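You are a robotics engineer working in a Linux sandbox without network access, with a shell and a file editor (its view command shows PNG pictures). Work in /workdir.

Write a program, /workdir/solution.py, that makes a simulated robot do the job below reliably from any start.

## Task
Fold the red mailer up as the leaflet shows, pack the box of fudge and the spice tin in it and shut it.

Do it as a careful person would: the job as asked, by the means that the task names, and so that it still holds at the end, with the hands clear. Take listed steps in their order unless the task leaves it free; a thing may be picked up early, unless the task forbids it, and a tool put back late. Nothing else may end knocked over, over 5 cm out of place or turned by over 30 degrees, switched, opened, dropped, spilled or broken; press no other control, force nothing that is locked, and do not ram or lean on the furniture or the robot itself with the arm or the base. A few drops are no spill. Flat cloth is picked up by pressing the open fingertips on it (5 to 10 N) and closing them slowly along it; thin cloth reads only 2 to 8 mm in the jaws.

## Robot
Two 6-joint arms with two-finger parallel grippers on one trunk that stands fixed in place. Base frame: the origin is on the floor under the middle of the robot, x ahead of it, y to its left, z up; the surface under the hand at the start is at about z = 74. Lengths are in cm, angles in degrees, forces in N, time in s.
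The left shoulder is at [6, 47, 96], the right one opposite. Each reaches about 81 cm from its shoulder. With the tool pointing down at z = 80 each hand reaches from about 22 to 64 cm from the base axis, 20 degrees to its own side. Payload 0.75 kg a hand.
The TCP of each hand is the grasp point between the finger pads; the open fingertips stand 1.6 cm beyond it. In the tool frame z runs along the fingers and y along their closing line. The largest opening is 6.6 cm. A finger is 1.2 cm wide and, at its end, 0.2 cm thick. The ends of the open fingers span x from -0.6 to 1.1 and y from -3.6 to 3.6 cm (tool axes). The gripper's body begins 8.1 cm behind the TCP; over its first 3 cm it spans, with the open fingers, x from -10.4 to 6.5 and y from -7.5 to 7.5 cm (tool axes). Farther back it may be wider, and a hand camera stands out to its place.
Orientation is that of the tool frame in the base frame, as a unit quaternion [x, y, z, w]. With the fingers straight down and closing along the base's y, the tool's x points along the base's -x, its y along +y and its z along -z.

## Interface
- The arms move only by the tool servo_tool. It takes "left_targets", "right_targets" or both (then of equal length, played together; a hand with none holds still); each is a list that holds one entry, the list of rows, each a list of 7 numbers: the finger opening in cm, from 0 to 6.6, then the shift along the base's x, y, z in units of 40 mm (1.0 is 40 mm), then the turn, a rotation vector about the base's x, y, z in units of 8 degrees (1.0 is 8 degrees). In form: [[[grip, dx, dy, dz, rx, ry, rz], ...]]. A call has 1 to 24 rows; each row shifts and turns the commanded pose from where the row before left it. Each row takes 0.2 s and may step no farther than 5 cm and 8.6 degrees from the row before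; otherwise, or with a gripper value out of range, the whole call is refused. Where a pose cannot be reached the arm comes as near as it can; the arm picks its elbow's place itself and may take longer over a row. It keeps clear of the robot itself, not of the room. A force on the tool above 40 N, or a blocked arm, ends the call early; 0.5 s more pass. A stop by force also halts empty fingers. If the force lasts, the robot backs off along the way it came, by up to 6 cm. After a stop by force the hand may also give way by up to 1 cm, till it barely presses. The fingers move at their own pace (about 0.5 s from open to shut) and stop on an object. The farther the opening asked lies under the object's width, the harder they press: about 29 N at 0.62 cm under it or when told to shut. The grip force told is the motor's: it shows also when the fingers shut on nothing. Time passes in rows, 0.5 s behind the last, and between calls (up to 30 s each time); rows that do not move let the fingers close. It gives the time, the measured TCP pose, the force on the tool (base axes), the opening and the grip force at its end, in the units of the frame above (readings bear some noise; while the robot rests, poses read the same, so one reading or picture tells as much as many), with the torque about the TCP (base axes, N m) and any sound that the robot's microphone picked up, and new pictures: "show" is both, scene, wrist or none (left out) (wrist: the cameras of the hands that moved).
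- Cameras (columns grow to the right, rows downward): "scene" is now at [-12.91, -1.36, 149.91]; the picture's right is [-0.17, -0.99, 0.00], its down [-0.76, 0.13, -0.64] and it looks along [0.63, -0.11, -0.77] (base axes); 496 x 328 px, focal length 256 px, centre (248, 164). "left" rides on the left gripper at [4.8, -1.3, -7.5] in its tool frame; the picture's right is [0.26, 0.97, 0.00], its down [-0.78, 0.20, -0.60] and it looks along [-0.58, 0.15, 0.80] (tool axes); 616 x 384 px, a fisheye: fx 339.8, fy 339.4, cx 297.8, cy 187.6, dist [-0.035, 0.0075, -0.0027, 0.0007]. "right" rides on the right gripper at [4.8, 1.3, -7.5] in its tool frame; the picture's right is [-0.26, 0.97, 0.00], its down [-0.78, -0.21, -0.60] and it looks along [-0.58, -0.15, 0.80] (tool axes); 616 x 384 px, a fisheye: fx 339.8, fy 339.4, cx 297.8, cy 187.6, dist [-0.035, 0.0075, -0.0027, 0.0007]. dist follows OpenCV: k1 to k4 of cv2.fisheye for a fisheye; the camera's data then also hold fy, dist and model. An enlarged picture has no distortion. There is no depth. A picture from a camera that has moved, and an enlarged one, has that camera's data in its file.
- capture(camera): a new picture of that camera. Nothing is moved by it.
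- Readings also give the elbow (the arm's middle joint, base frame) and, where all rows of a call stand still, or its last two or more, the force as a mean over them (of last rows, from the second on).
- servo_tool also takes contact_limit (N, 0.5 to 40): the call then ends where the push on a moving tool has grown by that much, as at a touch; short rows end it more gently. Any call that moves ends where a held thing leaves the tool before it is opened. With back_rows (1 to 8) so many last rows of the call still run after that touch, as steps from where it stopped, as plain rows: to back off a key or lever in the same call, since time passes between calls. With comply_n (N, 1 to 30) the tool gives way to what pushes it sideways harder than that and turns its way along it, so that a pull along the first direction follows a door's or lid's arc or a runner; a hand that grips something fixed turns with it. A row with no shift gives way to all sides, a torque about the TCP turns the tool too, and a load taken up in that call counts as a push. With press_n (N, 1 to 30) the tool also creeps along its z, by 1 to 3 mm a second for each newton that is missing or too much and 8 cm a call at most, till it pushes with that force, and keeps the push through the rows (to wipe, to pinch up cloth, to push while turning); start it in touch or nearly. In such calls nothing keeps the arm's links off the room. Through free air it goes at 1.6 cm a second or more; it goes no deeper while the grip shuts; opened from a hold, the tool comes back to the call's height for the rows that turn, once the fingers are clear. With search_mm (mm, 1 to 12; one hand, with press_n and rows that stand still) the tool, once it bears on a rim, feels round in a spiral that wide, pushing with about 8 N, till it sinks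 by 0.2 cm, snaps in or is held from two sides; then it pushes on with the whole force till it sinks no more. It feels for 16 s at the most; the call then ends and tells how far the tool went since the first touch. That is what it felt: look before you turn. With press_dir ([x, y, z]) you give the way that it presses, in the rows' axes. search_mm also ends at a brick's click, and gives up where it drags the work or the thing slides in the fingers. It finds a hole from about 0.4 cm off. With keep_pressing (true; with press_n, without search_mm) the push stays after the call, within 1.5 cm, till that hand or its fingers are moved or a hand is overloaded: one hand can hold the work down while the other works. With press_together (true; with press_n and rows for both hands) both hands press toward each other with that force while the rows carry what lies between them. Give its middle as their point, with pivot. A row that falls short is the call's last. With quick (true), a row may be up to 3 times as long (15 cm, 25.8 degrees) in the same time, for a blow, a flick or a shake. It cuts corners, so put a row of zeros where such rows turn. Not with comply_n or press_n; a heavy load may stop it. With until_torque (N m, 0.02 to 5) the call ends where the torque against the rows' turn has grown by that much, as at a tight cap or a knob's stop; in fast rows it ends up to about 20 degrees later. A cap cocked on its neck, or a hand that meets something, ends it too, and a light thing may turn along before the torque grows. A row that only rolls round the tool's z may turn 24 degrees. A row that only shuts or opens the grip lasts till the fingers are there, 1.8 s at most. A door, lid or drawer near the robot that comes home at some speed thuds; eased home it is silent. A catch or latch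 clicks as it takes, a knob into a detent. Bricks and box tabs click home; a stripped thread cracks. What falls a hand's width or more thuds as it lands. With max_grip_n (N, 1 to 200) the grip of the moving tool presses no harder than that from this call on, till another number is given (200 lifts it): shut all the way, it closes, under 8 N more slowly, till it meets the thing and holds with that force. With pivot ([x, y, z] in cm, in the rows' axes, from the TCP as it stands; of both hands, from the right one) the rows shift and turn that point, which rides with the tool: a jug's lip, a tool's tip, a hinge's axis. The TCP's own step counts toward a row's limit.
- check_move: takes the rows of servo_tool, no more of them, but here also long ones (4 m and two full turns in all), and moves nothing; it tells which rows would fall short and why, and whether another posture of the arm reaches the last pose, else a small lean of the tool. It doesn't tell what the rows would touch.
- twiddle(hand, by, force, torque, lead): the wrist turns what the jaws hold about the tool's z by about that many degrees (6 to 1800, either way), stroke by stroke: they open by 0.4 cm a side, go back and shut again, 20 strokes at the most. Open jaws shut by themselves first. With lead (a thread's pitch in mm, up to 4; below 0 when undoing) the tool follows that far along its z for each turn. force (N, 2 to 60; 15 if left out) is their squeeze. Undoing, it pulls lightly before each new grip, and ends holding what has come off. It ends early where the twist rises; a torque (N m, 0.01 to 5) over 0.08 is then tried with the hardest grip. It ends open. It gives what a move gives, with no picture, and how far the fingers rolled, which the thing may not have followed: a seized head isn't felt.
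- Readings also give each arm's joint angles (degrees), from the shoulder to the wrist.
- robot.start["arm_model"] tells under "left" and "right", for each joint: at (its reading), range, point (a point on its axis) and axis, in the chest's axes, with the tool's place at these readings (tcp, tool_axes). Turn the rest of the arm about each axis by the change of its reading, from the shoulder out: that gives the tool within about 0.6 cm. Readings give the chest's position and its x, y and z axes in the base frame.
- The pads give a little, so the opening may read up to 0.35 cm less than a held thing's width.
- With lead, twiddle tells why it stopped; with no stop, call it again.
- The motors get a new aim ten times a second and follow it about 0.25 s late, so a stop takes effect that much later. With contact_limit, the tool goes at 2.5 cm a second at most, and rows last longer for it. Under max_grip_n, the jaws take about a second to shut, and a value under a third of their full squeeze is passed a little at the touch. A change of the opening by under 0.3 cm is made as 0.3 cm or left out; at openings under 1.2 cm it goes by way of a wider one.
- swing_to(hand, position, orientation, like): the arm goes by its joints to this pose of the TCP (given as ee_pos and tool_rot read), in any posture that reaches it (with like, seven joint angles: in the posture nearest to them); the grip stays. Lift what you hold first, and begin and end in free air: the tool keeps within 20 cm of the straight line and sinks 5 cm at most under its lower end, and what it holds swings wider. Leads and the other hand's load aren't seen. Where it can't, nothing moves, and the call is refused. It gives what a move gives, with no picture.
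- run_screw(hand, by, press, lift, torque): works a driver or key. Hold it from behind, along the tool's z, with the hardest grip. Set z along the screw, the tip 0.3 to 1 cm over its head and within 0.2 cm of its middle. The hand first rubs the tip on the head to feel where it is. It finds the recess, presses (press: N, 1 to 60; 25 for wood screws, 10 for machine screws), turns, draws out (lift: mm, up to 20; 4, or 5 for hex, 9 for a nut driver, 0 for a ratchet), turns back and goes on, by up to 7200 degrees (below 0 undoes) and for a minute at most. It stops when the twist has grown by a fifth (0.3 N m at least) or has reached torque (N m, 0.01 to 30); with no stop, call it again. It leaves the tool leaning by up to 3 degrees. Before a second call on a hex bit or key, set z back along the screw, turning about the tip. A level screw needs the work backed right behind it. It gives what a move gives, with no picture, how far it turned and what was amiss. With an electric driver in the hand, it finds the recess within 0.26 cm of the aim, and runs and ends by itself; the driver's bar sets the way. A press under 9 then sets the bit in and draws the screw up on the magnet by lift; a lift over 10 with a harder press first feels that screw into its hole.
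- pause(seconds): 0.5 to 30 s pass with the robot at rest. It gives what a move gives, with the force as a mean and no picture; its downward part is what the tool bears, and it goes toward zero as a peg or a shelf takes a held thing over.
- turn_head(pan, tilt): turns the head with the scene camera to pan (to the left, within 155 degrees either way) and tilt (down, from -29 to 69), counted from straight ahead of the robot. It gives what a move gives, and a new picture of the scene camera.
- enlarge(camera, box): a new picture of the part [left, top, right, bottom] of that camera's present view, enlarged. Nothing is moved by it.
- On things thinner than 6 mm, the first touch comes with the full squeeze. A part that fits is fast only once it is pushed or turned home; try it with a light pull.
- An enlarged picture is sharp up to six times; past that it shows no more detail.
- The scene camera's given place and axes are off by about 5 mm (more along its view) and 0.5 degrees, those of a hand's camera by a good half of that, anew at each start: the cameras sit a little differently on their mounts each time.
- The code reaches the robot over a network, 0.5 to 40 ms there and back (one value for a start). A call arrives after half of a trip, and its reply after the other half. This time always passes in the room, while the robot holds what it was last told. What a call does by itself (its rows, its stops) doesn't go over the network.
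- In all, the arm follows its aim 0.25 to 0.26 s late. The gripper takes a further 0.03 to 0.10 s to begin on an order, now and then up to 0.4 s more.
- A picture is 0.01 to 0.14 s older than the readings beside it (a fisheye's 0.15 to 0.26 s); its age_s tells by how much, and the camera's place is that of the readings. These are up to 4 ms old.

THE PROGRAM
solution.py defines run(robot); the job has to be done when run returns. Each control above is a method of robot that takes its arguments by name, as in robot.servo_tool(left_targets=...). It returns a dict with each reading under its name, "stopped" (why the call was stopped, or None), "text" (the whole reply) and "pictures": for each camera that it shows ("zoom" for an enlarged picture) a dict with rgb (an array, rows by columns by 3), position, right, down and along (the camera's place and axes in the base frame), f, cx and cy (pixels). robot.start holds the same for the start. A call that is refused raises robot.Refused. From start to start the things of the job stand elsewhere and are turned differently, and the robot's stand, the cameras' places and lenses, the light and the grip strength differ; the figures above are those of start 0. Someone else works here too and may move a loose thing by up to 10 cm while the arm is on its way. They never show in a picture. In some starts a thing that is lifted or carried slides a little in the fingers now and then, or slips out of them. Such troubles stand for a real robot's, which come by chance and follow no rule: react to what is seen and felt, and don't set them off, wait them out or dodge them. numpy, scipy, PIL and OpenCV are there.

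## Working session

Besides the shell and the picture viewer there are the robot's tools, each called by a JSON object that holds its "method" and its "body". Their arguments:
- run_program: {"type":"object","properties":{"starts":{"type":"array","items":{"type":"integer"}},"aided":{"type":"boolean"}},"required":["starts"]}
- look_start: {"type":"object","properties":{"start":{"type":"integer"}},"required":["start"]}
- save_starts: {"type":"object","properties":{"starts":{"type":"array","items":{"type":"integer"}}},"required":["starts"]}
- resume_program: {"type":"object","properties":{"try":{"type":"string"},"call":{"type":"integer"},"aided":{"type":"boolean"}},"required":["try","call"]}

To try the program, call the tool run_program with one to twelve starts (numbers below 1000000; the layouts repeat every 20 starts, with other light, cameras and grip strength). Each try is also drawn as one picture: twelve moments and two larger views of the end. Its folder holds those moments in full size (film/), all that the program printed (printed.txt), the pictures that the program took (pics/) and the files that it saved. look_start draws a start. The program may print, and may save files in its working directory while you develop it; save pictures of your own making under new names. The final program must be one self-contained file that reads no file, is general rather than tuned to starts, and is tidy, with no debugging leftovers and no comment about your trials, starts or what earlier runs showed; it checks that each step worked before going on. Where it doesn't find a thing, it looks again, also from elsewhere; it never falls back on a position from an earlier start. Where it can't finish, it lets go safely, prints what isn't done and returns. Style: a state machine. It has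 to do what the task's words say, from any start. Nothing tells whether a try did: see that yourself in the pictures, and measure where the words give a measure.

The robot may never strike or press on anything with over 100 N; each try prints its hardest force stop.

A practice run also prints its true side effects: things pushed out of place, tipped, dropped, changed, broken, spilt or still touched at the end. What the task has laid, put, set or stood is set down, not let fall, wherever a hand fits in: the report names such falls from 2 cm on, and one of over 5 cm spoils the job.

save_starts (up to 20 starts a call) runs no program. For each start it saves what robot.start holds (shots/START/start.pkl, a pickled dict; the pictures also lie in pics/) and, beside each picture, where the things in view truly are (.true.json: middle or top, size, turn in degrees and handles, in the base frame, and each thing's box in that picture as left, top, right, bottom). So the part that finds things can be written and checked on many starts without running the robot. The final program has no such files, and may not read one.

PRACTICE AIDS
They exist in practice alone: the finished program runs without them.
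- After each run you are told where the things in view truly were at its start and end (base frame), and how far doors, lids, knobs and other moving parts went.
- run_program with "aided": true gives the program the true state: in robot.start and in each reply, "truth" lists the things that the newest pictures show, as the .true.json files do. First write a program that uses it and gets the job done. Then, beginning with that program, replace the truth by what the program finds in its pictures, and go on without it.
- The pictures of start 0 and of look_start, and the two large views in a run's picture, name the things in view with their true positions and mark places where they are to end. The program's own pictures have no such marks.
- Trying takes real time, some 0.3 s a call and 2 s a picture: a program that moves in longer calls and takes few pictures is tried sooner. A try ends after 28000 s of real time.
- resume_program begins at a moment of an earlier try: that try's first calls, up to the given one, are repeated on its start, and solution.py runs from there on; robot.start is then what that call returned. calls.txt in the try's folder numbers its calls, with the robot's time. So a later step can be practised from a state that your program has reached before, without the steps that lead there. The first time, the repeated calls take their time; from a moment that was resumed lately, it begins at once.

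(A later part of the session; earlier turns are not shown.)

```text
truly, parts that move: red mailer left outer wall turns from 90 (shut) to 0 (open) degrees: -0 at the start, -0.8 to 90.4 on the way, 89.6 at the end; red mailer front wall turns from 90 (shut) to 0 (open) degrees: 0 at the start, 0 to 144.2 on the way, 89.3 at the end; red mailer left front ear turns from 90 (shut) to 0 (open) degrees: -0 at the start, -21.5 to 172 on the way, 89.5 at the end; red mailer left wall top turns from 90 (shut) to 0 (open) degrees: 0 at the start, 0 to 98.9 on the way, 84.4 at the end; red mailer back wall turns from 90 (shut) to 0 (open) degrees: -0 at the start, -0.2 to 91.2 on the way, 91.1 at the end; red mailer left back ear turns from 90 (shut) to 0 (open) degrees: 0 at the start, 0 to 166.7 on the way, 89.5 at the end; red mailer left inner wall turns from 90 (shut) to 0 (open) degrees: 0 at the start, 0 to 99.3 on the way, 94.9 at the end; red mailer right outer wall turns from 90 (shut) to 0 (open) degrees: -0 at the start, -1 to 90.5 on the way, 89.6 at the end

start 150: the program ran to its end; ended at 1237 s after 739 calls; force stops 0; side effects: none; picture: runs/053_start150/film.png
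truly, at the start (base frame, cm): red mailer middle [33.0, 22.6, 74.1], turned -88.0 degrees; box of fudge middle [44.4, -1.9, 74.9], turned -110.0 degrees; red mailer inside top [33.4, 22.6, 74.3], turned -88.0 degrees; spice tin middle [53.8, -3.9, 74.9], turned 113.0 degrees; red mailer right inner wall middle [33.8, 3.4, 74.1], turned to 0.0 degrees (shut 90.0, open 0.0); red mailer left outer wall middle [32.5, 34.7, 74.1], turned to -0.0 degrees (shut 90.0, open 0.0); red mailer right wall top middle [33.6, 6.9, 74.1], turned to 0.0 degrees (shut 90.0, open 0.0); red mailer left wall top middle [32.3, 38.2, 74.1], turned to 0.0 degrees (shut 90.0, open 0.0); red mailer left front ear middle [24.0, 33.1, 74.1], turned to -0.0 degrees (shut 90.0, open 0.0); red mailer left back ear middle [41.0, 33.8, 74.1], turned to 0.0 degrees (shut 90.0, open 0.0); red mailer left inner wall middle [32.2, 41.8, 74.1], turned to 0.0 degrees (shut 90.0, open 0.0); red mailer right outer wall middle [33.5, 10.5, 74.1], turned to -0.0 degrees (shut 90.0, open 0.0); red mailer front wall middle [24.4, 22.2, 74.1], turned to 0.0 degrees (shut 90.0, open 0.0); red mailer back wall middle [41.7, 22.9, 74.1], turned to -0.0 degrees (shut 90.0, open 0.0); red mailer right back ear middle [42.0, 12.1, 74.1], turned to 0.0 degrees (shut 90.0, open 0.0); red mailer right front ear middle [24.9, 11.3, 74.1], turned to -0.0 degrees (shut 90.0, open 0.0)
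truly, at the end (base frame, cm): red mailer middle [32.5, 7.5, 74.1], turned -102.0 degrees; box of fudge middle [33.6, 11.2, 75.2], turned -12.0 degrees; spice tin middle [32.5, 5.7, 75.2], turned 157.0 degrees; red mailer left wall top middle [34.3, 15.8, 80.7], turned to 81.8 degrees (shut 90.0, open 0.0); red mailer left outer wall middle [34.3, 16.1, 77.4], turned to 89.6 degrees (shut 90.0, open 0.0); red mailer left inner wall middle [34.2, 15.4, 77.6], turned to 97.5 degrees (shut 90.0, open 0.0); red mailer left lid wing middle [34.2, 14.9, 78.0], turned to 91.6 degrees (shut 90.0, open 0.0); red mailer left back ear middle [37.2, 15.2, 77.2], turned to 89.5 degrees (shut 90.0, open 0.0); red mailer right wall top middle [30.8, -0.9, 80.7], turned to 86.1 degrees (shut 90.0, open 0.0); red mailer right outer wall middle [30.7, -1.2, 77.4], turned to 89.6 degrees (shut 90.0, open 0.0); red mailer right back ear middle [33.7, -1.5, 77.2], turned to 89.5 degrees (shut 90.0, open 0.0); red mailer right inner wall middle [30.9, -0.5, 77.5], turned to 93.2 degrees (shut 90.0, open 0.0); red mailer right lid wing middle [31.2, 0.4, 78.1], turned to 103.2 degrees (shut 90.0, open 0.0); red mailer lid middle [32.6, 7.5, 80.4], turned to 91.5 degrees (shut 90.0, open 0.0); red mailer right front ear middle [27.8, -0.2, 77.3], turned to 89.5 degrees (shut 90.0, open 0.0); red mailer front wall middle [27.2, 8.6, 77.4], turned to 89.3 degrees (shut 90.0, open 0.0)
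truly, parts that move: red mailer right inner wall turns from 90 (shut) to 0 (open) degrees: 0 at the start, 0 to 107.5 on the way, 93.2 at the end; red mailer left outer wall turns from 90 (shut) to 0 (open) degrees: -0 at the start, -0.5 to 90.5 on the way, 89.6 at the end; red mailer right wall top turns from 90 (shut) to 0 (open) degrees: 0 at the start, -1 to 98.1 on the way, 86.1 at the end; red mailer left wall top turns from 90 (shut) to 0 (open) degrees: 0 at the start, 0 to 99.1 on the way, 81.8 at the end; red mailer left front ear turns from 90 (shut) to 0 (open) degrees: -0 at the start, -24.3 to 172 on the way, 89.5 at the end; red mailer left back ear turns from 90 (shut) to 0 (open) degrees: 0 at the start, 0 to 167.3 on the way, 89.5 at the end; red mailer left inner wall turns from 90 (shut) to 0 (open) degrees: 0 at the start, -0.1 to 110.1 on the way, 97.5 at the end; red mailer right outer wall turns from 90 (shut) to 0 (open) degrees: -0 at the start, -0.1 to 90.5 on the way, 89.6 at the end

start 152: the program ran to its end; ended at 1250 s after 722 calls; force stops 1, the hardest at 40 N; side effects: none; picture: runs/053_start152/film.png
truly, at the start (base frame, cm): red mailer middle [41.3, 19.8, 74.1], turned -156.0 degrees; box of fudge middle [25.4, -4.3, 74.9], turned -11.0 degrees; red mailer inside top [41.5, 19.5, 74.3], turned -156.0 degrees; spice tin middle [43.0, -20.5, 74.9], turned -81.0 degrees; red mailer right lid wing middle [39.2, 0.1, 74.1], turned to 0.0 degrees (shut 90.0, open 0.0); red mailer front wall middle [37.8, 27.7, 74.1], turned to 0.0 degrees (shut 90.0, open 0.0); red mailer right front ear middle [27.9, 23.1, 74.1], turned to -0.0 degrees (shut 90.0, open 0.0); red mailer right outer wall middle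 [30.3, 14.9, 74.1], turned to -0.0 degrees (shut 90.0, open 0.0); red mailer right wall top middle [27.1, 13.4, 74.1], turned to 0.0 degrees (shut 90.0, open 0.0); red mailer right back ear middle [34.9, 7.6, 74.1], turned to 0.0 degrees (shut 90.0, open 0.0); red mailer back wall middle [44.9, 11.9, 74.1], turned to -0.0 degrees (shut 90.0, open 0.0); red mailer tuck flap middle [51.8, -3.2, 74.1], turned to -0.0 degrees (shut 90.0, open 0.0); red mailer left front ear middle [47.7, 32.1, 74.1], turned to -0.0 degrees (shut 90.0, open 0.0); red mailer right inner wall middle [23.8, 11.9, 74.1], turned to 0.0 degrees (shut 90.0, open 0.0); red mailer lid middle [48.4, 4.2, 74.1], turned to -0.0 degrees (shut 90.0, open 0.0); red mailer left outer wall middle [52.4, 24.8, 74.1], turned to -0.0 degrees (shut 90.0, open 0.0)
truly, at the end (base frame, cm): red mailer middle [33.0, 6.5, 74.1], turned -98.0 degrees; spice tin middle [33.2, 4.0, 75.2], turned -87.0 degrees; red mailer left lid wing middle [33.5, 14.1, 81.7], turned to 92.4 degrees (shut 90.0, open 0.0); red mailer left wall top middle [34.1, 14.9, 80.7], turned to 82.9 degrees (shut 90.0, open 0.0); red mailer right wall top middle [31.8, -2.0, 80.6], turned to 94.6 degrees (shut 90.0, open 0.0); red mailer right lid wing middle [31.6, -0.6, 81.7], turned to 103.1 degrees (shut 90.0, open 0.0); red mailer left front ear middle [31.1, 15.3, 77.2], turned to 89.5 degrees (shut 90.0, open 0.0); red mailer left outer wall middle [34.1, 15.3, 77.4], turned to 89.6 degrees (shut 90.0, open 0.0); red mailer left inner wall middle [34.0, 14.6, 77.5], turned to 96.4 degrees (shut 90.0, open 0.0); red mailer right outer wall middle [31.8, -2.3, 77.4], turned to 89.6 degrees (shut 90.0, open 0.0); red mailer left back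 ear middle [37.0, 14.5, 77.2], turned to 89.5 degrees (shut 90.0, open 0.0); red mailer right back ear middle [34.8, -2.3, 77.2], turned to 89.5 degrees (shut 90.0, open 0.0); red mailer right inner wall middle [31.9, -1.6, 77.4], turned to 84.7 degrees (shut 90.0, open 0.0); red mailer tuck flap middle [26.9, 7.3, 85.6], turned to 54.0 degrees (shut 90.0, open 0.0); red mailer right front ear middle [28.9, -1.6, 77.2], turned to 89.5 degrees (shut 90.0, open 0.0); red mailer lid middle [33.9, 6.4, 83.6], turned to 54.2 degrees (shut 90.0, open 0.0)
truly, parts that move: red mailer right lid wing turns from 90 (shut) to 0 (open) degrees: 0 at the start, 0 to 172 on the way, 103.1 at the end; red mailer front wall turns from 90 (shut) to 0 (open) degrees: 0 at the start, 0 to 144.9 on the way, 90.9 at the end; red mailer right front ear turns from 90 (shut) to 0 (open) degrees: -0 at the start, -23.3 to 172 on the way, 89.5 at the end; red mailer right outer wall turns from 90 (shut) to 0 (open) degrees: -0 at the start, -0.1 to 90.4 on the way, 89.6 at the end; red mailer right wall top turns from 90 (shut) to 0 (open) degrees: 0 at the start, -0.5 to 99.2 on the way, 94.6 at the end; red mailer right back ear turns from 90 (shut) to 0 (open) degrees: 0 at the start, 0 to 165.1 on the way, 89.5 at the end; red mailer back wall turns from 90 (shut) to 0 (open) degrees: -0 at the start, -0 to 91.2 on the way, 91.2 at the end; red mailer tuck flap turns from 90 (shut) to 0 (open) degrees: -0 at the start, -0 to 114.4 on the way, 54 at the end

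start 153: the program ran to its end; ended at 1115 s after 669 calls; force stops 1, the hardest at 40 N; side effects: none; picture: runs/053_start153/film.png
truly, at the start (base frame, cm): red mailer middle [33.2, 8.8, 74.1], turned -50.0 degrees; box of fudge middle [48.3, -19.4, 74.9], turned 10.0 degrees; red mailer inside top [33.5, 9.1, 74.3], turned -50.0 degrees; spice tin middle [59.1, -10.1, 74.9], turned -24.0 degrees; red mailer back wall middle [39.9, 14.4, 74.1], turned to -0.0 degrees (shut 90.0, open 0.0); red mailer left back ear middle [32.8, 22.6, 74.1], turned to 0.0 degrees (shut 90.0, open 0.0); red mailer left outer wall middle [25.5, 18.2, 74.1], turned to -0.0 degrees (shut 90.0, open 0.0); red mailer right front ear middle [33.5, -5.0, 74.1], turned to -0.0 degrees (shut 90.0, open 0.0); red mailer left wall top middle [23.2, 20.9, 74.1], turned to 0.0 degrees (shut 90.0, open 0.0); red mailer right inner wall middle [45.4, -6.0, 74.1], turned to 0.0 degrees (shut 90.0, open 0.0); red mailer front wall middle [26.5, 3.3, 74.1], turned to 0.0 degrees (shut 90.0, open 0.0); red mailer left front ear middle [19.7, 11.8, 74.1], turned to -0.0 degrees (shut 90.0, open 0.0); red mailer right wall top middle [43.2, -3.3, 74.1], turned to 0.0 degrees (shut 90.0, open 0.0); red mailer lid middle [46.4, 19.8, 74.1], turned to -0.0 degrees (shut 90.0, open 0.0); red mailer left lid wing middle [40.0, 27.5, 74.1], turned to 0.0 degrees (shut 90.0, open 0.0); red mailer left inner wall middle [20.9, 23.6, 74.1], turned to 0.0 degrees (shut 90.0, open 0.0)
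truly, at the end (base frame, cm): red mailer middle [35.8, 6.3, 74.1], turned -108.0 degrees; box of fudge middle [37.0, 10.1, 75.2], turned -16.0 degrees; red mailer inside top [36.1, 6.2, 74.3], turned -108.0 degrees; spice tin middle [35.6, 4.2, 75.2], turned -105.0 degrees; red mailer left wall top middle [38.4, 14.4, 80.7], turned to 83.2 degrees (shut 90.0, open 0.0); red mailer left front ear middle [35.5, 15.4, 77.3], turned to 89.5 degrees (shut 90.0, open 0.0); red mailer left outer wall middle [38.5, 14.8, 77.4], turned to 89.6 degrees (shut 90.0, open 0.0); red mailer left inner wall middle [38.2, 14.1, 77.5], turned to 96.1 degrees (shut 90.0, open 0.0); red mailer left lid wing middle [38.2, 13.6, 78.0], turned to 91.4 degrees (shut 90.0, open 0.0); red mailer right wall top middle [33.2, -1.8, 80.7], turned to 81.1 degrees (shut 90.0, open 0.0); red mailer left back ear middle [41.2, 13.5, 77.2], turned to 89.5 degrees (shut 90.0, open 0.0); red mailer right outer wall middle [33.1, -2.1, 77.4], turned to 89.6 degrees (shut 90.0, open 0.0); red mailer right back ear middle [36.0, -2.7, 77.2], turned to 89.5 degrees (shut 90.0, open 0.0); red mailer right inner wall middle [33.3, -1.4, 77.6], turned to 98.2 degrees (shut 90.0, open 0.0); red mailer right lid wing middle [33.7, -0.5, 78.1], turned to 103.2 degrees (shut 90.0, open 0.0); red mailer right front ear middle [30.3, -0.9, 77.3], turned to 89.5 degrees (shut 90.0, open 0.0)
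truly, parts that move: red mailer back wall turns from 90 (shut) to 0 (open) degrees: -0 at the start, -0 to 91.2 on the way, 91.1 at the end; red mailer left back ear turns from 90 (shut) to 0 (open) degrees: 0 at the start, 0 to 168.6 on the way, 89.5 at the end; red mailer left outer wall turns from 90 (shut) to 0 (open) degrees: -0 at the start, -0 to 90.4 on the way, 89.6 at the end; red mailer right front ear turns from 90 (shut) to 0 (open) degrees: -0 at the start, -25.9 to 172 on the way, 89.5 at the end; red mailer left wall top turns from 90 (shut) to 0 (open) degrees: 0 at the start, -0.5 to 94.6 on the way, 83.2 at the end; red mailer right inner wall turns from 90 (shut) to 0 (open) degrees: 0 at the start, 0 to 98.8 on the way, 98.2 at the end; red mailer front wall turns from 90 (shut) to 0 (open) degrees: 0 at the start, 0 to 145.8 on the way, 89.3 at the end; red mailer left front ear turns from 90 (shut) to 0 (open) degrees: -0 at the start, -25.9 to 172 on the way, 89.5 at the end

start 156: the program ran to its end; ended at 169 s after 104 calls; force stops 0; side effects: none; picture: runs/053_start156/film.png
truly, at the start (base frame, cm): red mailer middle [29.9, 19.6, 74.1], turned -69.0 degrees; box of fudge middle [51.1, -2.8, 74.9], turned -153.0 degrees; red mailer inside top [30.3, 19.8, 74.3], turned -69.0 degrees; spice tin middle [48.5, -12.3, 74.9], turned -79.0 degrees; red mailer back wall middle [38.1, 22.7, 74.1], turned to -0.0 degrees (shut 90.0, open 0.0); red mailer lid middle [46.0, 25.7, 74.1], turned to -0.0 degrees (shut 90.0, open 0.0); red mailer left back ear middle [34.0, 32.8, 74.1], turned to 0.0 degrees (shut 90.0, open 0.0); red mailer left lid wing middle [42.4, 35.1, 74.1], turned to 0.0 degrees (shut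 90.0, open 0.0); red mailer right back ear middle [41.8, 12.5, 74.1], turned to 0.0 degrees (shut 90.0, open 0.0); red mailer right lid wing middle [49.6, 16.3, 74.1], turned to 0.0 degrees (shut 90.0, open 0.0); red mailer tuck flap middle [53.6, 28.6, 74.1], turned to -0.0 degrees (shut 90.0, open 0.0); red mailer left outer wall middle [25.7, 30.9, 74.1], turned to -0.0 degrees (shut 90.0, open 0.0); red mailer right outer wall middle [34.2, 8.3, 74.1], turned to -0.0 degrees (shut 90.0, open 0.0); red mailer left wall top middle [24.4, 34.3, 74.1], turned to 0.0 degrees (shut 90.0, open 0.0); red mailer front wall middle [21.9, 16.6, 74.1], turned to 0.0 degrees (shut 90.0, open 0.0); red mailer right wall top middle [35.5, 5.0, 74.1], turned to 0.0 degrees (shut 90.0, open 0.0)
truly, at the end (base frame, cm): red mailer middle [29.9, 19.6, 74.1], turned -69.0 degrees; box of fudge middle [51.1, -2.8, 74.9], turned -153.0 degrees; red mailer inside top [30.3, 19.8, 74.3], turned -69.0 degrees; spice tin middle [48.5, -12.3, 74.9], turned -79.0 degrees; red mailer left back ear middle [34.0, 32.8, 74.1], turned to 0.0 degrees (shut 90.0, open 0.0); red mailer left outer wall middle [25.7, 30.9, 74.1], turned to -0.0 degrees (shut 90.0, open 0.0); red mailer left wall top middle [24.4, 34.3, 74.1], turned to 0.0 degrees (shut 90.0, open 0.0); red mailer left inner wall middle [23.1, 37.6, 74.1], turned to 0.0 degrees (shut 90.0, open 0.0); red mailer back wall middle [38.1, 22.7, 74.1], turned to -0.0 degrees (shut 90.0, open 0.0); red mailer left lid wing middle [42.4, 35.1, 74.1], turned to 0.0 degrees (shut 90.0, open 0.0); red mailer left front ear middle [18.1, 26.8, 74.1], turned to -0.0 degrees (shut 90.0, open 0.0); red mailer lid middle [46.0, 25.7, 74.1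], turned to -0.0 degrees (shut 90.0, open 0.0); red mailer front wall middle [21.9, 16.6, 74.1], turned to 0.0 degrees (shut 90.0, open 0.0); red mailer right back ear middle [41.8, 12.5, 74.1], turned to 0.0 degrees (shut 90.0, open 0.0); red mailer tuck flap middle [53.6, 28.6, 74.1], turned to -0.0 degrees (shut 90.0, open 0.0); red mailer right outer wall middle [34.2, 8.3, 74.1], turned to -0.0 degrees (shut 90.0, open 0.0)
truly, parts that move: red mailer back wall turns from 90 (shut) to 0 (open) degrees: -0 at the start, -0 to -0 on the way, -0 at the end; red mailer lid turns from 90 (shut) to 0 (open) degrees: -0 at the start, -0 to -0 on the way, -0 at the end; red mailer left back ear turns from 90 (shut) to 0 (open) degrees: 0 at the start, 0 to 0 on the way, 0 at the end; red mailer left lid wing turns from 90 (shut) to 0 (open) degrees: 0 at the start, 0 to 0 on the way, 0 at the end; red mailer right back ear turns from 90 (shut) to 0 (open) degrees: 0 at the start, 0 to 0 on the way, 0 at the end; red mailer right lid wing turns from 90 (shut) to 0 (open) degrees: 0 at the start, 0 to 0 on the way, 0 at the end; red mailer tuck flap turns from 90 (shut) to 0 (open) degrees: -0 at the start, -0 to -0 on the way, -0 at the end; red mailer left outer wall turns from 90 (shut) to 0 (open) degrees: -0 at the start, -0 to -0 on the way, -0 at the end

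start 157: the program ran to its end; ended at 1212 s after 721 calls; force stops 0; side effects: none; picture: runs/053_start157/film.png
truly, at the start (base frame, cm): red mailer middle [38.2, 24.4, 74.1], turned -82.0 degrees; box of fudge middle [34.9, -10.8, 74.9], turned 18.0 degrees; red mailer inside top [38.6, 24.5, 74.3], turned -82.0 degrees; spice tin middle [47.6, -8.2, 74.9], turned -31.0 degrees; red mailer front wall middle [29.7, 23.3, 74.1], turned to 0.0 degrees (shut 90.0, open 0.0); red mailer right inner wall middle [40.8, 5.4, 74.1], turned to 0.0 degrees (shut 90.0, open 0.0); red mailer back wall middle [46.8, 25.6, 74.1], turned to -0.0 degrees (shut 90.0, open 0.0); red mailer left outer wall middle [36.6, 36.4, 74.1], turned to -0.0 degrees (shut 90.0, open 0.0); red mailer left front ear middle [28.3, 34.1, 74.1], turned to -0.0 degrees (shut 90.0, open 0.0); red mailer right wall top middle [40.3, 8.9, 74.1], turned to 0.0 degrees (shut 90.0, open 0.0); red mailer right outer wall middle [39.8, 12.4, 74.1], turned to -0.0 degrees (shut 90.0, open 0.0); red mailer left back ear middle [45.2, 36.4, 74.1], turned to 0.0 degrees (shut 90.0, open 0.0); red mailer right front ear middle [31.3, 12.5, 74.1], turned to -0.0 degrees (shut 90.0, open 0.0); red mailer left wall top middle [36.1, 40.0, 74.1], turned to 0.0 degrees (shut 90.0, open 0.0); red mailer right back ear middle [48.1, 14.8, 74.1], turned to 0.0 degrees (shut 90.0, open 0.0); red mailer left inner wall middle [35.6, 43.5, 74.1], turned to 0.0 degrees (shut 90.0, open 0.0)
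truly, at the end (base frame, cm): red mailer middle [35.7, 5.9, 74.1], turned -101.0 degrees; box of fudge middle [36.7, 9.5, 75.2], turned 168.0 degrees; spice tin middle [35.6, 3.8, 75.2], turned -95.0 degrees; red mailer left wall top middle [37.4, 14.3, 80.7], turned to 81.7 degrees (shut 90.0, open 0.0); red mailer right wall top middle [34.0, -2.4, 80.7], turned to 80.6 degrees (shut 90.0, open 0.0); red mailer left outer wall middle [37.4, 14.6, 77.4], turned to 89.6 degrees (shut 90.0, open 0.0); red mailer left inner wall middle [37.3, 13.9, 77.6], turned to 97.6 degrees (shut 90.0, open 0.0); red mailer left lid wing middle [37.4, 13.4, 78.0], turned to 91.9 degrees (shut 90.0, open 0.0); red mailer right outer wall middle [34.0, -2.8, 77.4], turned to 89.6 degrees (shut 90.0, open 0.0); red mailer left back ear middle [40.3, 13.7, 77.2], turned to 89.5 degrees (shut 90.0, open 0.0); red mailer right inner wall middle [34.1, -2.1, 77.6], turned to 98.7 degrees (shut 90.0, open 0.0); red mailer right back ear middle [36.9, -3.0, 77.2], turned to 89.5 degrees (shut 90.0, open 0.0); red mailer right front ear middle [31.0, -1.8, 77.3], turned to 89.5 degrees (shut 90.0, open 0.0); red mailer right lid wing middle [34.4, -1.1, 78.1], turned to 103.2 degrees (shut 90.0, open 0.0); red mailer lid middle [35.7, 5.9, 80.4], turned to 91.5 degrees (shut 90.0, open 0.0); red mailer front wall middle [30.4, 7.0, 77.4], turned to 89.3 degrees (shut 90.0, open 0.0)
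truly, parts that move: red mailer front wall turns from 90 (shut) to 0 (open) degrees: 0 at the start, 0 to 144.1 on the way, 89.3 at the end; red mailer right inner wall turns from 90 (shut) to 0 (open) degrees: 0 at the start, 0 to 98.9 on the way, 98.7 at the end; red mailer back wall turns from 90 (shut) to 0 (open) degrees: -0 at the start, -0 to 91.2 on the way, 91.1 at the end; red mailer left outer wall turns from 90 (shut) to 0 (open) degrees: -0 at the start, -0.1 to 90.4 on the way, 89.6 at the end; red mailer left front ear turns from 90 (shut) to 0 (open) degrees: -0 at the start, -21.1 to 172 on the way, 89.5 at the end; red mailer right wall top turns from 90 (shut) to 0 (open) degrees: 0 at the start, -0.5 to 99.2 on the way, 80.6 at the end; red mailer right outer wall turns from 90 (shut) to 0 (open) degrees: -0 at the start, -0.1 to 90.4 on the way, 89.6 at the end; red mailer left back ear turns from 90 (shut) to 0 (open) degrees: 0 at the start, 0 to 165.1 on the way, 89.5 at the end

start 158: the program ran to its end; ended at 975 s after 585 calls; force stops 1, the hardest at 43 N; side effects: none; picture: runs/053_start158/film.png
truly, at the start (base frame, cm): red mailer middle [34.2, 13.7, 74.1], turned -103.0 degrees; box of fudge middle [38.4, -12.9, 74.9], turned -23.0 degrees; red mailer inside top [34.6, 13.6, 74.3], turned -103.0 degrees; spice tin middle [53.7, -12.4, 74.9], turned 63.0 degrees; red mailer right inner wall middle [29.8, -5.0, 74.1], turned to 0.0 degrees (shut 90.0, open 0.0); red mailer left wall top middle [37.9, 28.9, 74.1], turned to 0.0 degrees (shut 90.0, open 0.0); red mailer left outer wall middle [37.0, 25.4, 74.1], turned to -0.0 degrees (shut 90.0, open 0.0); red mailer right wall top middle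 [30.6, -1.6, 74.1], turned to 0.0 degrees (shut 90.0, open 0.0); red mailer left back ear middle [45.0, 22.3, 74.1], turned to 0.0 degrees (shut 90.0, open 0.0); red mailer left inner wall middle [38.7, 32.3, 74.1], turned to 0.0 degrees (shut 90.0, open 0.0); red mailer right outer wall middle [31.5, 1.9, 74.1], turned to -0.0 degrees (shut 90.0, open 0.0); red mailer right back ear middle [40.0, 1.1, 74.1], turned to 0.0 degrees (shut 90.0, open 0.0); red mailer left front ear middle [28.5, 26.2, 74.1], turned to -0.0 degrees (shut 90.0, open 0.0); red mailer left lid wing middle [53.3, 19.5, 74.1], turned to 0.0 degrees (shut 90.0, open 0.0); red mailer back wall middle [42.7, 11.7, 74.1], turned to -0.0 degrees (shut 90.0, open 0.0); red mailer right lid wing middle [48.6, -0.1, 74.1], turned to 0.0 degrees (shut 90.0, open 0.0)
truly, at the end (base frame, cm): red mailer middle [32.4, 5.6, 77.6], turned -76.0 degrees; box of fudge middle [62.1, 29.4, 74.9], turned -47.0 degrees; red mailer inside top [32.8, 5.7, 77.4], turned -76.0 degrees; spice tin middle [53.6, -15.3, 74.9], turned 52.0 degrees; red mailer left wall top middle [32.6, 18.8, 81.8], turned to 40.8 degrees (shut 90.0, open 0.0); red mailer right inner wall middle [37.2, -13.0, 77.7], turned to 0.1 degrees (shut 90.0, open 0.0); red mailer left inner wall middle [34.2, 16.0, 82.9], turned to 68.3 degrees (shut 90.0, open 0.0); red mailer right wall top middle [36.3, -9.6, 77.6], turned to 0.1 degrees (shut 90.0, open 0.0); red mailer left outer wall middle [31.4, 16.5, 79.5], turned to 52.5 degrees (shut 90.0, open 0.0); red mailer left front ear middle [29.9, 13.6, 82.2], turned to 92.9 degrees (shut 90.0, open 0.0); red mailer right front ear middle [34.0, -2.8, 82.2], turned to 89.9 degrees (shut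 90.0, open 0.0); red mailer right outer wall middle [35.4, -6.2, 77.6], turned to 0.3 degrees (shut 90.0, open 0.0); red mailer left back ear middle [37.5, 15.4, 76.5], turned to 94.1 degrees (shut 90.0, open 0.0); red mailer left lid wing middle [45.4, 19.3, 74.2], turned to -0.0 degrees (shut 90.0, open 0.0); red mailer front wall middle [30.1, 5.0, 83.6], turned to 85.0 degrees (shut 90.0, open 0.0); red mailer right back ear middle [41.6, -0.8, 76.6], turned to 90.7 degrees (shut 90.0, open 0.0)
truly, parts that move: red mailer right inner wall turns from 90 (shut) to 0 (open) degrees: 0 at the start, 0 to 0.2 on the way, 0.1 at the end; red mailer left wall top turns from 90 (shut) to 0 (open) degrees: 0 at the start, -0.2 to 73.5 on the way, 40.8 at the end; red mailer left outer wall turns from 90 (shut) to 0 (open) degrees: -0 at the start, -1.5 to 93.6 on the way, 52.5 at the end; red mailer right wall top turns from 90 (shut) to 0 (open) degrees: 0 at the start, 0 to 0.1 on the way, 0.1 at the end; red mailer left back ear turns from 90 (shut) to 0 (open) degrees: 0 at the start, 0 to 168.1 on the way, 94.1 at the end; red mailer left inner wall turns from 90 (shut) to 0 (open) degrees: 0 at the start, -0.4 to 117.3 on the way, 68.3 at the end; red mailer right outer wall turns from 90 (shut) to 0 (open) degrees: -0 at the start, -0.2 to 4.5 on the way, 0.3 at the end; red mailer right back ear turns from 90 (shut) to 0 (open) degrees: 0 at the start, 0 to 162.1 on the way, 90.7 at the end

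start 159: the program ran to its end; ended at 113 s after 49 calls; force stops 0; side effects: none; picture: runs/053_start159/film.png
truly, at the start (base frame, cm): red mailer middle [28.2, 21.5, 74.1], turned -79.0 degrees; box of fudge middle [31.6, -6.5, 74.9], turned -3.0 degrees; red mailer inside top [28.6, 21.6, 74.3], turned -79.0 degrees; spice tin middle [50.5, -0.5, 74.9], turned 63.0 degrees; red mailer left lid wing middle [43.1, 34.6, 74.1], turned to 0.0 degrees (shut 90.0, open 0.0); red mailer lid middle [45.0, 24.7, 74.1], turned to -0.0 degrees (shut 90.0, open 0.0); red mailer left back ear middle [34.5, 33.8, 74.1], turned to 0.0 degrees (shut 90.0, open 0.0); red mailer back wall middle [36.7, 23.1, 74.1], turned to -0.0 degrees (shut 90.0, open 0.0); red mailer tuck flap middle [53.0, 26.2, 74.1], turned to -0.0 degrees (shut 90.0, open 0.0); red mailer left outer wall middle [25.9, 33.4, 74.1], turned to -0.0 degrees (shut 90.0, open 0.0); red mailer right lid wing middle [46.9, 14.8, 74.1], turned to 0.0 degrees (shut 90.0, open 0.0); red mailer left wall top middle [25.3, 36.9, 74.1], turned to 0.0 degrees (shut 90.0, open 0.0); red mailer right back ear middle [38.5, 12.4, 74.1], turned to 0.0 degrees (shut 90.0, open 0.0); red mailer left inner wall middle [24.6, 40.4, 74.1], turned to 0.0 degrees (shut 90.0, open 0.0); leaflet middle [71.9, 22.8, 87.3], turned -89.0 degrees; red mailer right outer wall middle [30.4, 9.6, 74.1], turned to -0.0 degrees (shut 90.0, open 0.0)
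truly, at the end (base frame, cm): red mailer middle [28.2, 21.5, 74.1], turned -79.0 degrees; box of fudge middle [31.6, -6.5, 74.9], turned -3.0 degrees; red mailer inside top [28.6, 21.6, 74.3], turned -79.0 degrees; spice tin middle [50.5, -0.5, 74.9], turned 63.0 degrees; red mailer left inner wall middle [24.6, 40.4, 74.1], turned to 0.0 degrees (shut 90.0, open 0.0); red mailer left wall top middle [25.3, 36.9, 74.1], turned to 0.0 degrees (shut 90.0, open 0.0); red mailer left outer wall middle [25.9, 33.4, 74.1], turned to -0.0 degrees (shut 90.0, open 0.0); red mailer left back ear middle [34.5, 33.8, 74.1], turned to 0.0 degrees (shut 90.0, open 0.0); red mailer left front ear middle [17.8, 30.6, 74.1], turned to -0.0 degrees (shut 90.0, open 0.0); red mailer left lid wing middle [43.1, 34.6, 74.1], turned to 0.0 degrees (shut 90.0, open 0.0); red mailer back wall middle [36.7, 23.1, 74.1], turned to -0.0 degrees (shut 90.0, open 0.0); red mailer front wall middle [19.7, 19.9, 74.1], turned to 0.0 degrees (shut 90.0, open 0.0); red mailer lid middle [45.0, 24.7, 74.1], turned to -0.0 degrees (shut 90.0, open 0.0); red mailer tuck flap middle [53.0, 26.2, 74.1], turned to -0.0 degrees (shut 90.0, open 0.0)
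truly, parts that move: red mailer left lid wing turns from 90 (shut) to 0 (open) degrees: 0 at the start, 0 to 0 on the way, 0 at the end; red mailer lid turns from 90 (shut) to 0 (open) degrees: -0 at the start, -0 to -0 on the way, -0 at the end; red mailer left back ear turns from 90 (shut) to 0 (open) degrees: 0 at the start, 0 to 0 on the way, 0 at the end; red mailer back wall turns from 90 (shut) to 0 (open) degrees: -0 at the start, -0 to -0 on the way, -0 at the end; red mailer tuck flap turns from 90 (shut) to 0 (open) degrees: -0 at the start, -0 to -0 on the way, -0 at the end; red mailer left outer wall turns from 90 (shut) to 0 (open) degrees: -0 at the start, -0 to -0 on the way, -0 at the end; red mailer right lid wing turns from 90 (shut) to 0 (open) degrees: 0 at the start, 0 to 0 on the way, 0 at the end; red mailer left wall top turns from 90 (shut) to 0 (open) degrees: 0 at the start, 0 to 0 on the way, 0 at the end

start 154: the program ran to its end; ended at 1148 s after 667 calls; force stops 0; side effects: none; picture: runs/053_start154/film.png
truly, at the start (base frame, cm): red mailer middle [25.1, 3.9, 74.1], turned -88.0 degrees; box of fudge middle [39.0, -13.5, 74.9], turned -132.0 degrees; red mailer inside top [25.5, 3.9, 74.3], turned -88.0 degrees; spice tin middle [53.9, -14.8, 74.9], turned 173.0 degrees; red mailer left back ear middle [33.1, 15.1, 74.1], turned to 0.0 degrees (shut 90.0, open 0.0); red mailer back wall middle [33.7, 4.2, 74.1], turned to -0.0 degrees (shut 90.0, open 0.0); red mailer left lid wing middle [41.8, 14.6, 74.1], turned to 0.0 degrees (shut 90.0, open 0.0); red mailer left outer wall middle [24.6, 16.0, 74.1], turned to -0.0 degrees (shut 90.0, open 0.0); red mailer left wall top middle [24.5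, 19.6, 74.1], turned to 0.0 degrees (shut 90.0, open 0.0); red mailer lid middle [42.2, 4.5, 74.1], turned to -0.0 degrees (shut 90.0, open 0.0); red mailer left inner wall middle [24.3, 23.1, 74.1], turned to 0.0 degrees (shut 90.0, open 0.0); red mailer right inner wall middle [25.8, -15.3, 74.1], turned to 0.0 degrees (shut 90.0, open 0.0); red mailer right back ear middle [34.0, -6.7, 74.1], turned to 0.0 degrees (shut 90.0, open 0.0); red mailer right wall top middle [25.7, -11.8, 74.1], turned to 0.0 degrees (shut 90.0, open 0.0); red mailer left front ear middle [16.1, 14.4, 74.1], turned to -0.0 degrees (shut 90.0, open 0.0); red mailer right lid wing middle [42.6, -5.6, 74.1], turned to 0.0 degrees (shut 90.0, open 0.0)
truly, at the end (base frame, cm): red mailer middle [35.1, 9.0, 74.1], turned -101.0 degrees; box of fudge middle [36.1, 13.4, 75.2], turned -12.0 degrees; red mailer left wall top middle [36.7, 17.4, 80.7], turned to 82.4 degrees (shut 90.0, open 0.0); red mailer left outer wall middle [36.8, 17.7, 77.4], turned to 89.6 degrees (shut 90.0, open 0.0); red mailer left lid wing middle [36.7, 16.5, 78.0], turned to 90.8 degrees (shut 90.0, open 0.0); red mailer left inner wall middle [36.6, 17.0, 77.5], turned to 96.9 degrees (shut 90.0, open 0.0); red mailer right wall top middle [33.4, 0.6, 80.7], turned to 81.3 degrees (shut 90.0, open 0.0); red mailer lid middle [35.1, 9.0, 80.4], turned to 91.5 degrees (shut 90.0, open 0.0); red mailer right outer wall middle [33.3, 0.3, 77.4], turned to 89.6 degrees (shut 90.0, open 0.0); red mailer front wall middle [29.7, 10.1, 77.4], turned to 89.3 degrees (shut 90.0, open 0.0); red mailer tuck flap middle [30.0, 10.0, 77.3], turned to 88.1 degrees (shut 90.0, open 0.0); red mailer right back ear middle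 [36.3, 0.1, 77.2], turned to 89.5 degrees (shut 90.0, open 0.0); red mailer right inner wall middle [33.5, 1.0, 77.6], turned to 98.0 degrees (shut 90.0, open 0.0); red mailer right front ear middle [30.4, 1.2, 77.3], turned to 89.5 degrees (shut 90.0, open 0.0); red mailer right lid wing middle [33.8, 2.0, 78.1], turned to 103.2 degrees (shut 90.0, open 0.0); red mailer back wall middle [40.3, 8.0, 77.4], turned to 91.1 degrees (shut 90.0, open 0.0)
truly, parts that move: red mailer left back ear turns from 90 (shut) to 0 (open) degrees: 0 at the start, 0 to 168.9 on the way, 89.5 at the end; red mailer back wall turns from 90 (shut) to 0 (open) degrees: -0 at the start, -0 to 91.1 on the way, 91.1 at the end; red mailer left lid wing turns from 90 (shut) to 0 (open) degrees: 0 at the start, -0.1 to 172 on the way, 90.8 at the end; red mailer left outer wall turns from 90 (shut) to 0 (open) degrees: -0 at the start, -0 to 90.3 on the way, 89.6 at the end; red mailer left wall top turns from 90 (shut) to 0 (open) degrees: 0 at the start, -1 to 97.7 on the way, 82.4 at the end; red mailer lid turns from 90 (shut) to 0 (open) degrees: -0 at the start, -1.8 to 91.5 on the way, 91.5 at the end; red mailer left inner wall turns from 90 (shut) to 0 (open) degrees: 0 at the start, 0 to 109.6 on the way, 96.9 at the end; red mailer right inner wall turns from 90 (shut) to 0 (open) degrees: 0 at the start, -0.1 to 106.5 on the way, 98 at the end

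start 149: the program ran to its end; ended at 1149 s after 680 calls; force stops 1, the hardest at 40 N; side effects: none; picture: runs/053_start149/film.png
truly, at the start (base frame, cm): red mailer middle [35.1, 18.1, 74.1], turned -123.0 degrees; box of fudge middle [41.1, -9.7, 74.9], turned 100.0 degrees; red mailer inside top [35.4, 17.9, 74.3], turned -123.0 degrees; spice tin middle [53.4, -7.6, 74.9], turned -18.0 degrees; red mailer right lid wing middle [43.9, 0.3, 74.1], turned to 0.0 degrees (shut 90.0, open 0.0); red mailer right back ear middle [36.2, 4.3, 74.1], turned to 0.0 degrees (shut 90.0, open 0.0); red mailer right inner wall middle [24.5, 2.0, 74.1], turned to 0.0 degrees (shut 90.0, open 0.0); red mailer right wall top middle [26.5, 5.0, 74.1], turned to 0.0 degrees (shut 90.0, open 0.0); red mailer front wall middle [27.8, 22.8, 74.1], turned to 0.0 degrees (shut 90.0, open 0.0); red mailer left outer wall middle [41.7, 28.2, 74.1], turned to -0.0 degrees (shut 90.0, open 0.0); red mailer right outer wall middle [28.4, 8.0, 74.1], turned to -0.0 degrees (shut 90.0, open 0.0); red mailer left front ear middle [33.9, 31.9, 74.1], turned to -0.0 degrees (shut 90.0, open 0.0); red mailer back wall middle [42.3, 13.4, 74.1], turned to -0.0 degrees (shut 90.0, open 0.0); red mailer left wall top middle [43.6, 31.2, 74.1], turned to 0.0 degrees (shut 90.0, open 0.0); red mailer left back ear middle [48.1, 22.6, 74.1], turned to 0.0 degrees (shut 90.0, open 0.0); red mailer left inner wall middle [45.6, 34.2, 74.1], turned to 0.0 degrees (shut 90.0, open 0.0)
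truly, at the end (base frame, cm): red mailer middle [35.4, 9.3, 74.1], turned -103.0 degrees; box of fudge middle [36.5, 13.2, 75.2], turned 166.0 degrees; red mailer inside top [35.8, 9.2, 74.3], turned -103.0 degrees; spice tin middle [35.0, 7.6, 75.2], turned -126.0 degrees; red mailer left wall top middle [37.3, 17.6, 80.7], turned to 83.0 degrees (shut 90.0, open 0.0); red mailer left outer wall middle [37.4, 17.9, 77.4], turned to 89.6 degrees (shut 90.0, open 0.0); red mailer left lid wing middle [37.3, 16.7, 78.0], turned to 91.1 degrees (shut 90.0, open 0.0); red mailer left inner wall middle [37.2, 17.2, 77.5], turned to 96.3 degrees (shut 90.0, open 0.0); red mailer left back ear middle [40.2, 16.9, 77.2], turned to 89.5 degrees (shut 90.0, open 0.0); red mailer lid middle [35.4, 9.3, 80.4], turned to 91.5 degrees (shut 90.0, open 0.0); red mailer right wall top middle [33.5, 1.0, 80.7], turned to 80.6 degrees (shut 90.0, open 0.0); red mailer front wall middle [30.1, 10.5, 77.4], turned to 89.3 degrees (shut 90.0, open 0.0); red mailer tuck flap middle [30.4, 10.4, 77.3], turned to 88.1 degrees (shut 90.0, open 0.0); red mailer right outer wall middle [33.5, 0.6, 77.4], turned to 89.6 degrees (shut 90.0, open 0.0); red mailer right back ear middle [36.4, 0.3, 77.2], turned to 89.5 degrees (shut 90.0, open 0.0); red mailer right inner wall middle [33.6, 1.3, 77.6], turned to 98.7 degrees (shut 90.0, open 0.0)
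truly, parts that move: red mailer right lid wing turns from 90 (shut) to 0 (open) degrees: 0 at the start, 0 to 172 on the way, 103.3 at the end; red mailer right back ear turns from 90 (shut) to 0 (open) degrees: 0 at the start, 0 to 164.3 on the way, 89.5 at the end; red mailer right inner wall turns from 90 (shut) to 0 (open) degrees: 0 at the start, -0.1 to 107.4 on the way, 98.7 at the end; red mailer right wall top turns from 90 (shut) to 0 (open) degrees: 0 at the start, -0.6 to 99.4 on the way, 80.6 at the end; red mailer front wall turns from 90 (shut) to 0 (open) degrees: 0 at the start, 0 to 147.4 on the way, 89.3 at the end; red mailer left outer wall turns from 90 (shut) to 0 (open) degrees: -0 at the start, -0 to 90.4 on the way, 89.6 at the end; red mailer right outer wall turns from 90 (shut) to 0 (open) degrees: -0 at the start, -0 to 90.5 on the way, 89.6 at the end; red mailer left front ear turns from 90 (shut) to 0 (open) degrees: -0 at the start, -29 to 172 on the way, 89.5 at the end
```

```bash
cd /workdir; for s in 140 144 148 150 152 153 156 157 158 159 154 149; do echo "== $s"; grep -e ^Trouble -e "^   at " -e "^Not done" -e "^The mailer" runs/053_start$s/log.txt | cut -c1-160 | head -14; done; head -24 runs/053_start156/log.txt | cut -c1-260;  head -24 runs/053_start159/log.txt | cut -c1-260
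```

```text
== 140
The mailer is folded, packed and shut.
== 144
The mailer is folded, packed and shut.
== 148
Trouble at 'fold the front wall up': stopped in row 18 (left hand): the force on the tool passed its limit at 40 N (the readings are from after the stop); the c
   at front_wall > crease > follow
Trouble at 'pack the fudge and the tin': the box of fudge is not where it was.
   at pack_goods > pack > pick > sight_from
The mailer is folded, packed and shut.
== 150
Trouble at 'set the goods aside': stopped in row 1 (right hand): the held thing left the tool; the commanded pose is now the measured one.
   at clear_table > make_room > shift > lay_down > set_down > line > follow
The mailer is folded, packed and shut.
== 152
Trouble at 'press the lid home': the lid did not stay down.
   at press_home
Trouble at 'press the lid home': the lid did not stay down.
   at press_home
Trouble at 'press the lid home': the lid did not stay down.
   at press_home
Trouble at 'press the lid home': the lid did not stay down.
   at press_home
Not done: press the lid home, and all that follows.
== 153
The mailer is folded, packed and shut.
== 156
Trouble at 'find the mailer and the goods': did not find the spice tin.
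   at _survey2 > survey > search
Trouble at 'find the mailer and the goods': did not find the box of fudge or the spice tin.
   at _survey2 > survey > search
Trouble at 'find the mailer and the goods': did not find the box of fudge or the spice tin.
   at _survey2 > survey > search
Trouble at 'find the mailer and the goods': did not find the box of fudge or the spice tin.
   at _survey2 > survey > search
Not done: find the mailer and the goods, and all that follows.
== 157
Trouble at 'pack the fudge and the tin': the spice tin is not where it was.
   at pack_goods > pack > pick > sight_from
The mailer is folded, packed and shut.
== 158
Trouble at 'set the goods aside': the box of fudge is not where it was.
   at clear_table > make_room > shift > pick > sight_from
Trouble at 'fold the back wall and the left wall': the tabs of the left wall did not click.
   at left_side > seat_wall
Trouble at 'fold the back wall and the left wall': stopped in row 13 (left hand): the force on the tool passed its limit at 43 N (the readings are from after th
   at left_side > roll_side > line > follow
Trouble at 'fold the back wall and the left wall': found no way to slide the blank.
   at left_side > bring > slide > slide_ways
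Trouble at 'fold the back wall and the left wall': found no way to slide the blank.
   at left_side > bring > slide > slide_ways
Not done: fold the back wall and the left wall, and all that follows.
== 159
Trouble at 'find the mailer and the goods': could not calibrate the cameras on the blank.
   at _survey2 > survey > calibrate
Trouble at 'find the mailer and the goods': could not calibrate the cameras on the blank.
   at _survey2 > survey > calibrate
Trouble at 'find the mailer and the goods': could not calibrate the cameras on the blank.
   at _survey2 > survey > calibrate
Trouble at 'find the mailer and the goods': could not calibrate the cameras on the blank.
   at _survey2 > survey > calibrate
Not done: find the mailer and the goods, and all that follows.
== 154
The mailer is folded, packed and shut.
== 149
The mailer is folded, packed and shut.
   calibration {'left': np.int64(4), 'right': np.int64(5), 'scene': np.int64(1)}
   search scene box of fudge None
   search scene spice tin None
   search scene box of fudge None
   search scene spice tin None
   search left box of fudge None
   search left spice tin None
   search right box of fudge ('(54.5 17.0 75.0)', '(88.0)')
   search right spice tin None
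   search left spice tin None
   search right spice tin None
Trouble at 'find the mailer and the goods': did not find the spice tin.
   at _survey2 > survey > search
trouble t=29.2 | l (46.86 25.12 20.68) e(0.00 0.00 0.00) F(-3 2 -0) g6.60 | r (47.02 -25.21 20.44) e(0.00 0.00 0.00) F(-4 -2 1) g6.60 || dge=(51.1, -2.8, 74.9, -153.0, 0) || tin=(48.5, -12.3, 74.9, -79.0, 0) || M=(29.9, 19.6, 74.1, -69.0, 0)
   look  29.33 19.79 -68.8 moved -0.01 -0.01 -0.0 n=[236] mis=0.00  ERR -0.57 0.19 0.2 
#### MARK survey t 41.5 call 27 wall 90 cpu 4 (29.3 19.8 -68.8)
   calibration {'left': np.int64(5), 'right': np.int64(5), 'scene': np.int64(1)}
   search scene box of fudge None
   search scene spice tin None
   search scene box of fudge None
   search scene spice tin None
   search left box of fudge None
   search left spice tin None
   search right box of fudge None
   calibration {'left': np.int64(5), 'right': np.int64(5), 'scene': 0}
Trouble at 'find the mailer and the goods': could not calibrate the cameras on the blank.
   at _survey2 > survey > calibrate
trouble t=23.9 | l (26.54 50.51 21.45) e(0.00 0.00 0.00) F(2 0 1) g6.60 | r (27.01 -48.71 21.51) e(0.00 0.00 0.00) F(3 -0 0) g6.60 || dge=(31.6, -6.5, 74.9, -3.0, 0) || tin=(50.5, -0.5, 74.9, 63.0, 0) || M=(28.2, 21.5, 74.1, -79.0, 0)
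   calibration {'left': np.int64(5), 'right': np.int64(5), 'scene': 0}
Trouble at 'find the mailer and the goods': could not calibrate the cameras on the blank.
   at _survey2 > survey > calibrate
trouble t=51.9 | l (26.72 49.91 21.53) e(0.00 0.00 0.00) F(3 0 1) g6.60 | r (27.13 -50.13 21.26) e(0.00 0.00 0.00) F(3 -0 0) g6.60
   calibration {'left': np.int64(5), 'right': np.int64(5), 'scene': 0}
Trouble at 'find the mailer and the goods': could not calibrate the cameras on the blank.
   at _survey2 > survey > calibrate
trouble t=79.9 | r (26.82 -50.08 21.47) e(0.00 0.00 0.00) F(4 0 1) g6.60
   calibration {'left': np.int64(5), 'right': np.int64(5), 'scene': 0}
Trouble at 'find the mailer and the goods': could not calibrate the cameras on the blank.
   at _survey2 > survey > calibrate
trouble t=107.9 | l (26.64 49.73 21.48) e(0.00 0.00 0.00) F(4 -0 1) g6.60 | r (27.03 -49.87 21.44) e(0.00 0.00 0.00) F(3 -0 1) g6.60
Not done: find the mailer and the goods, and all that follows.
END t 113.1 calls 49 wall 243
```

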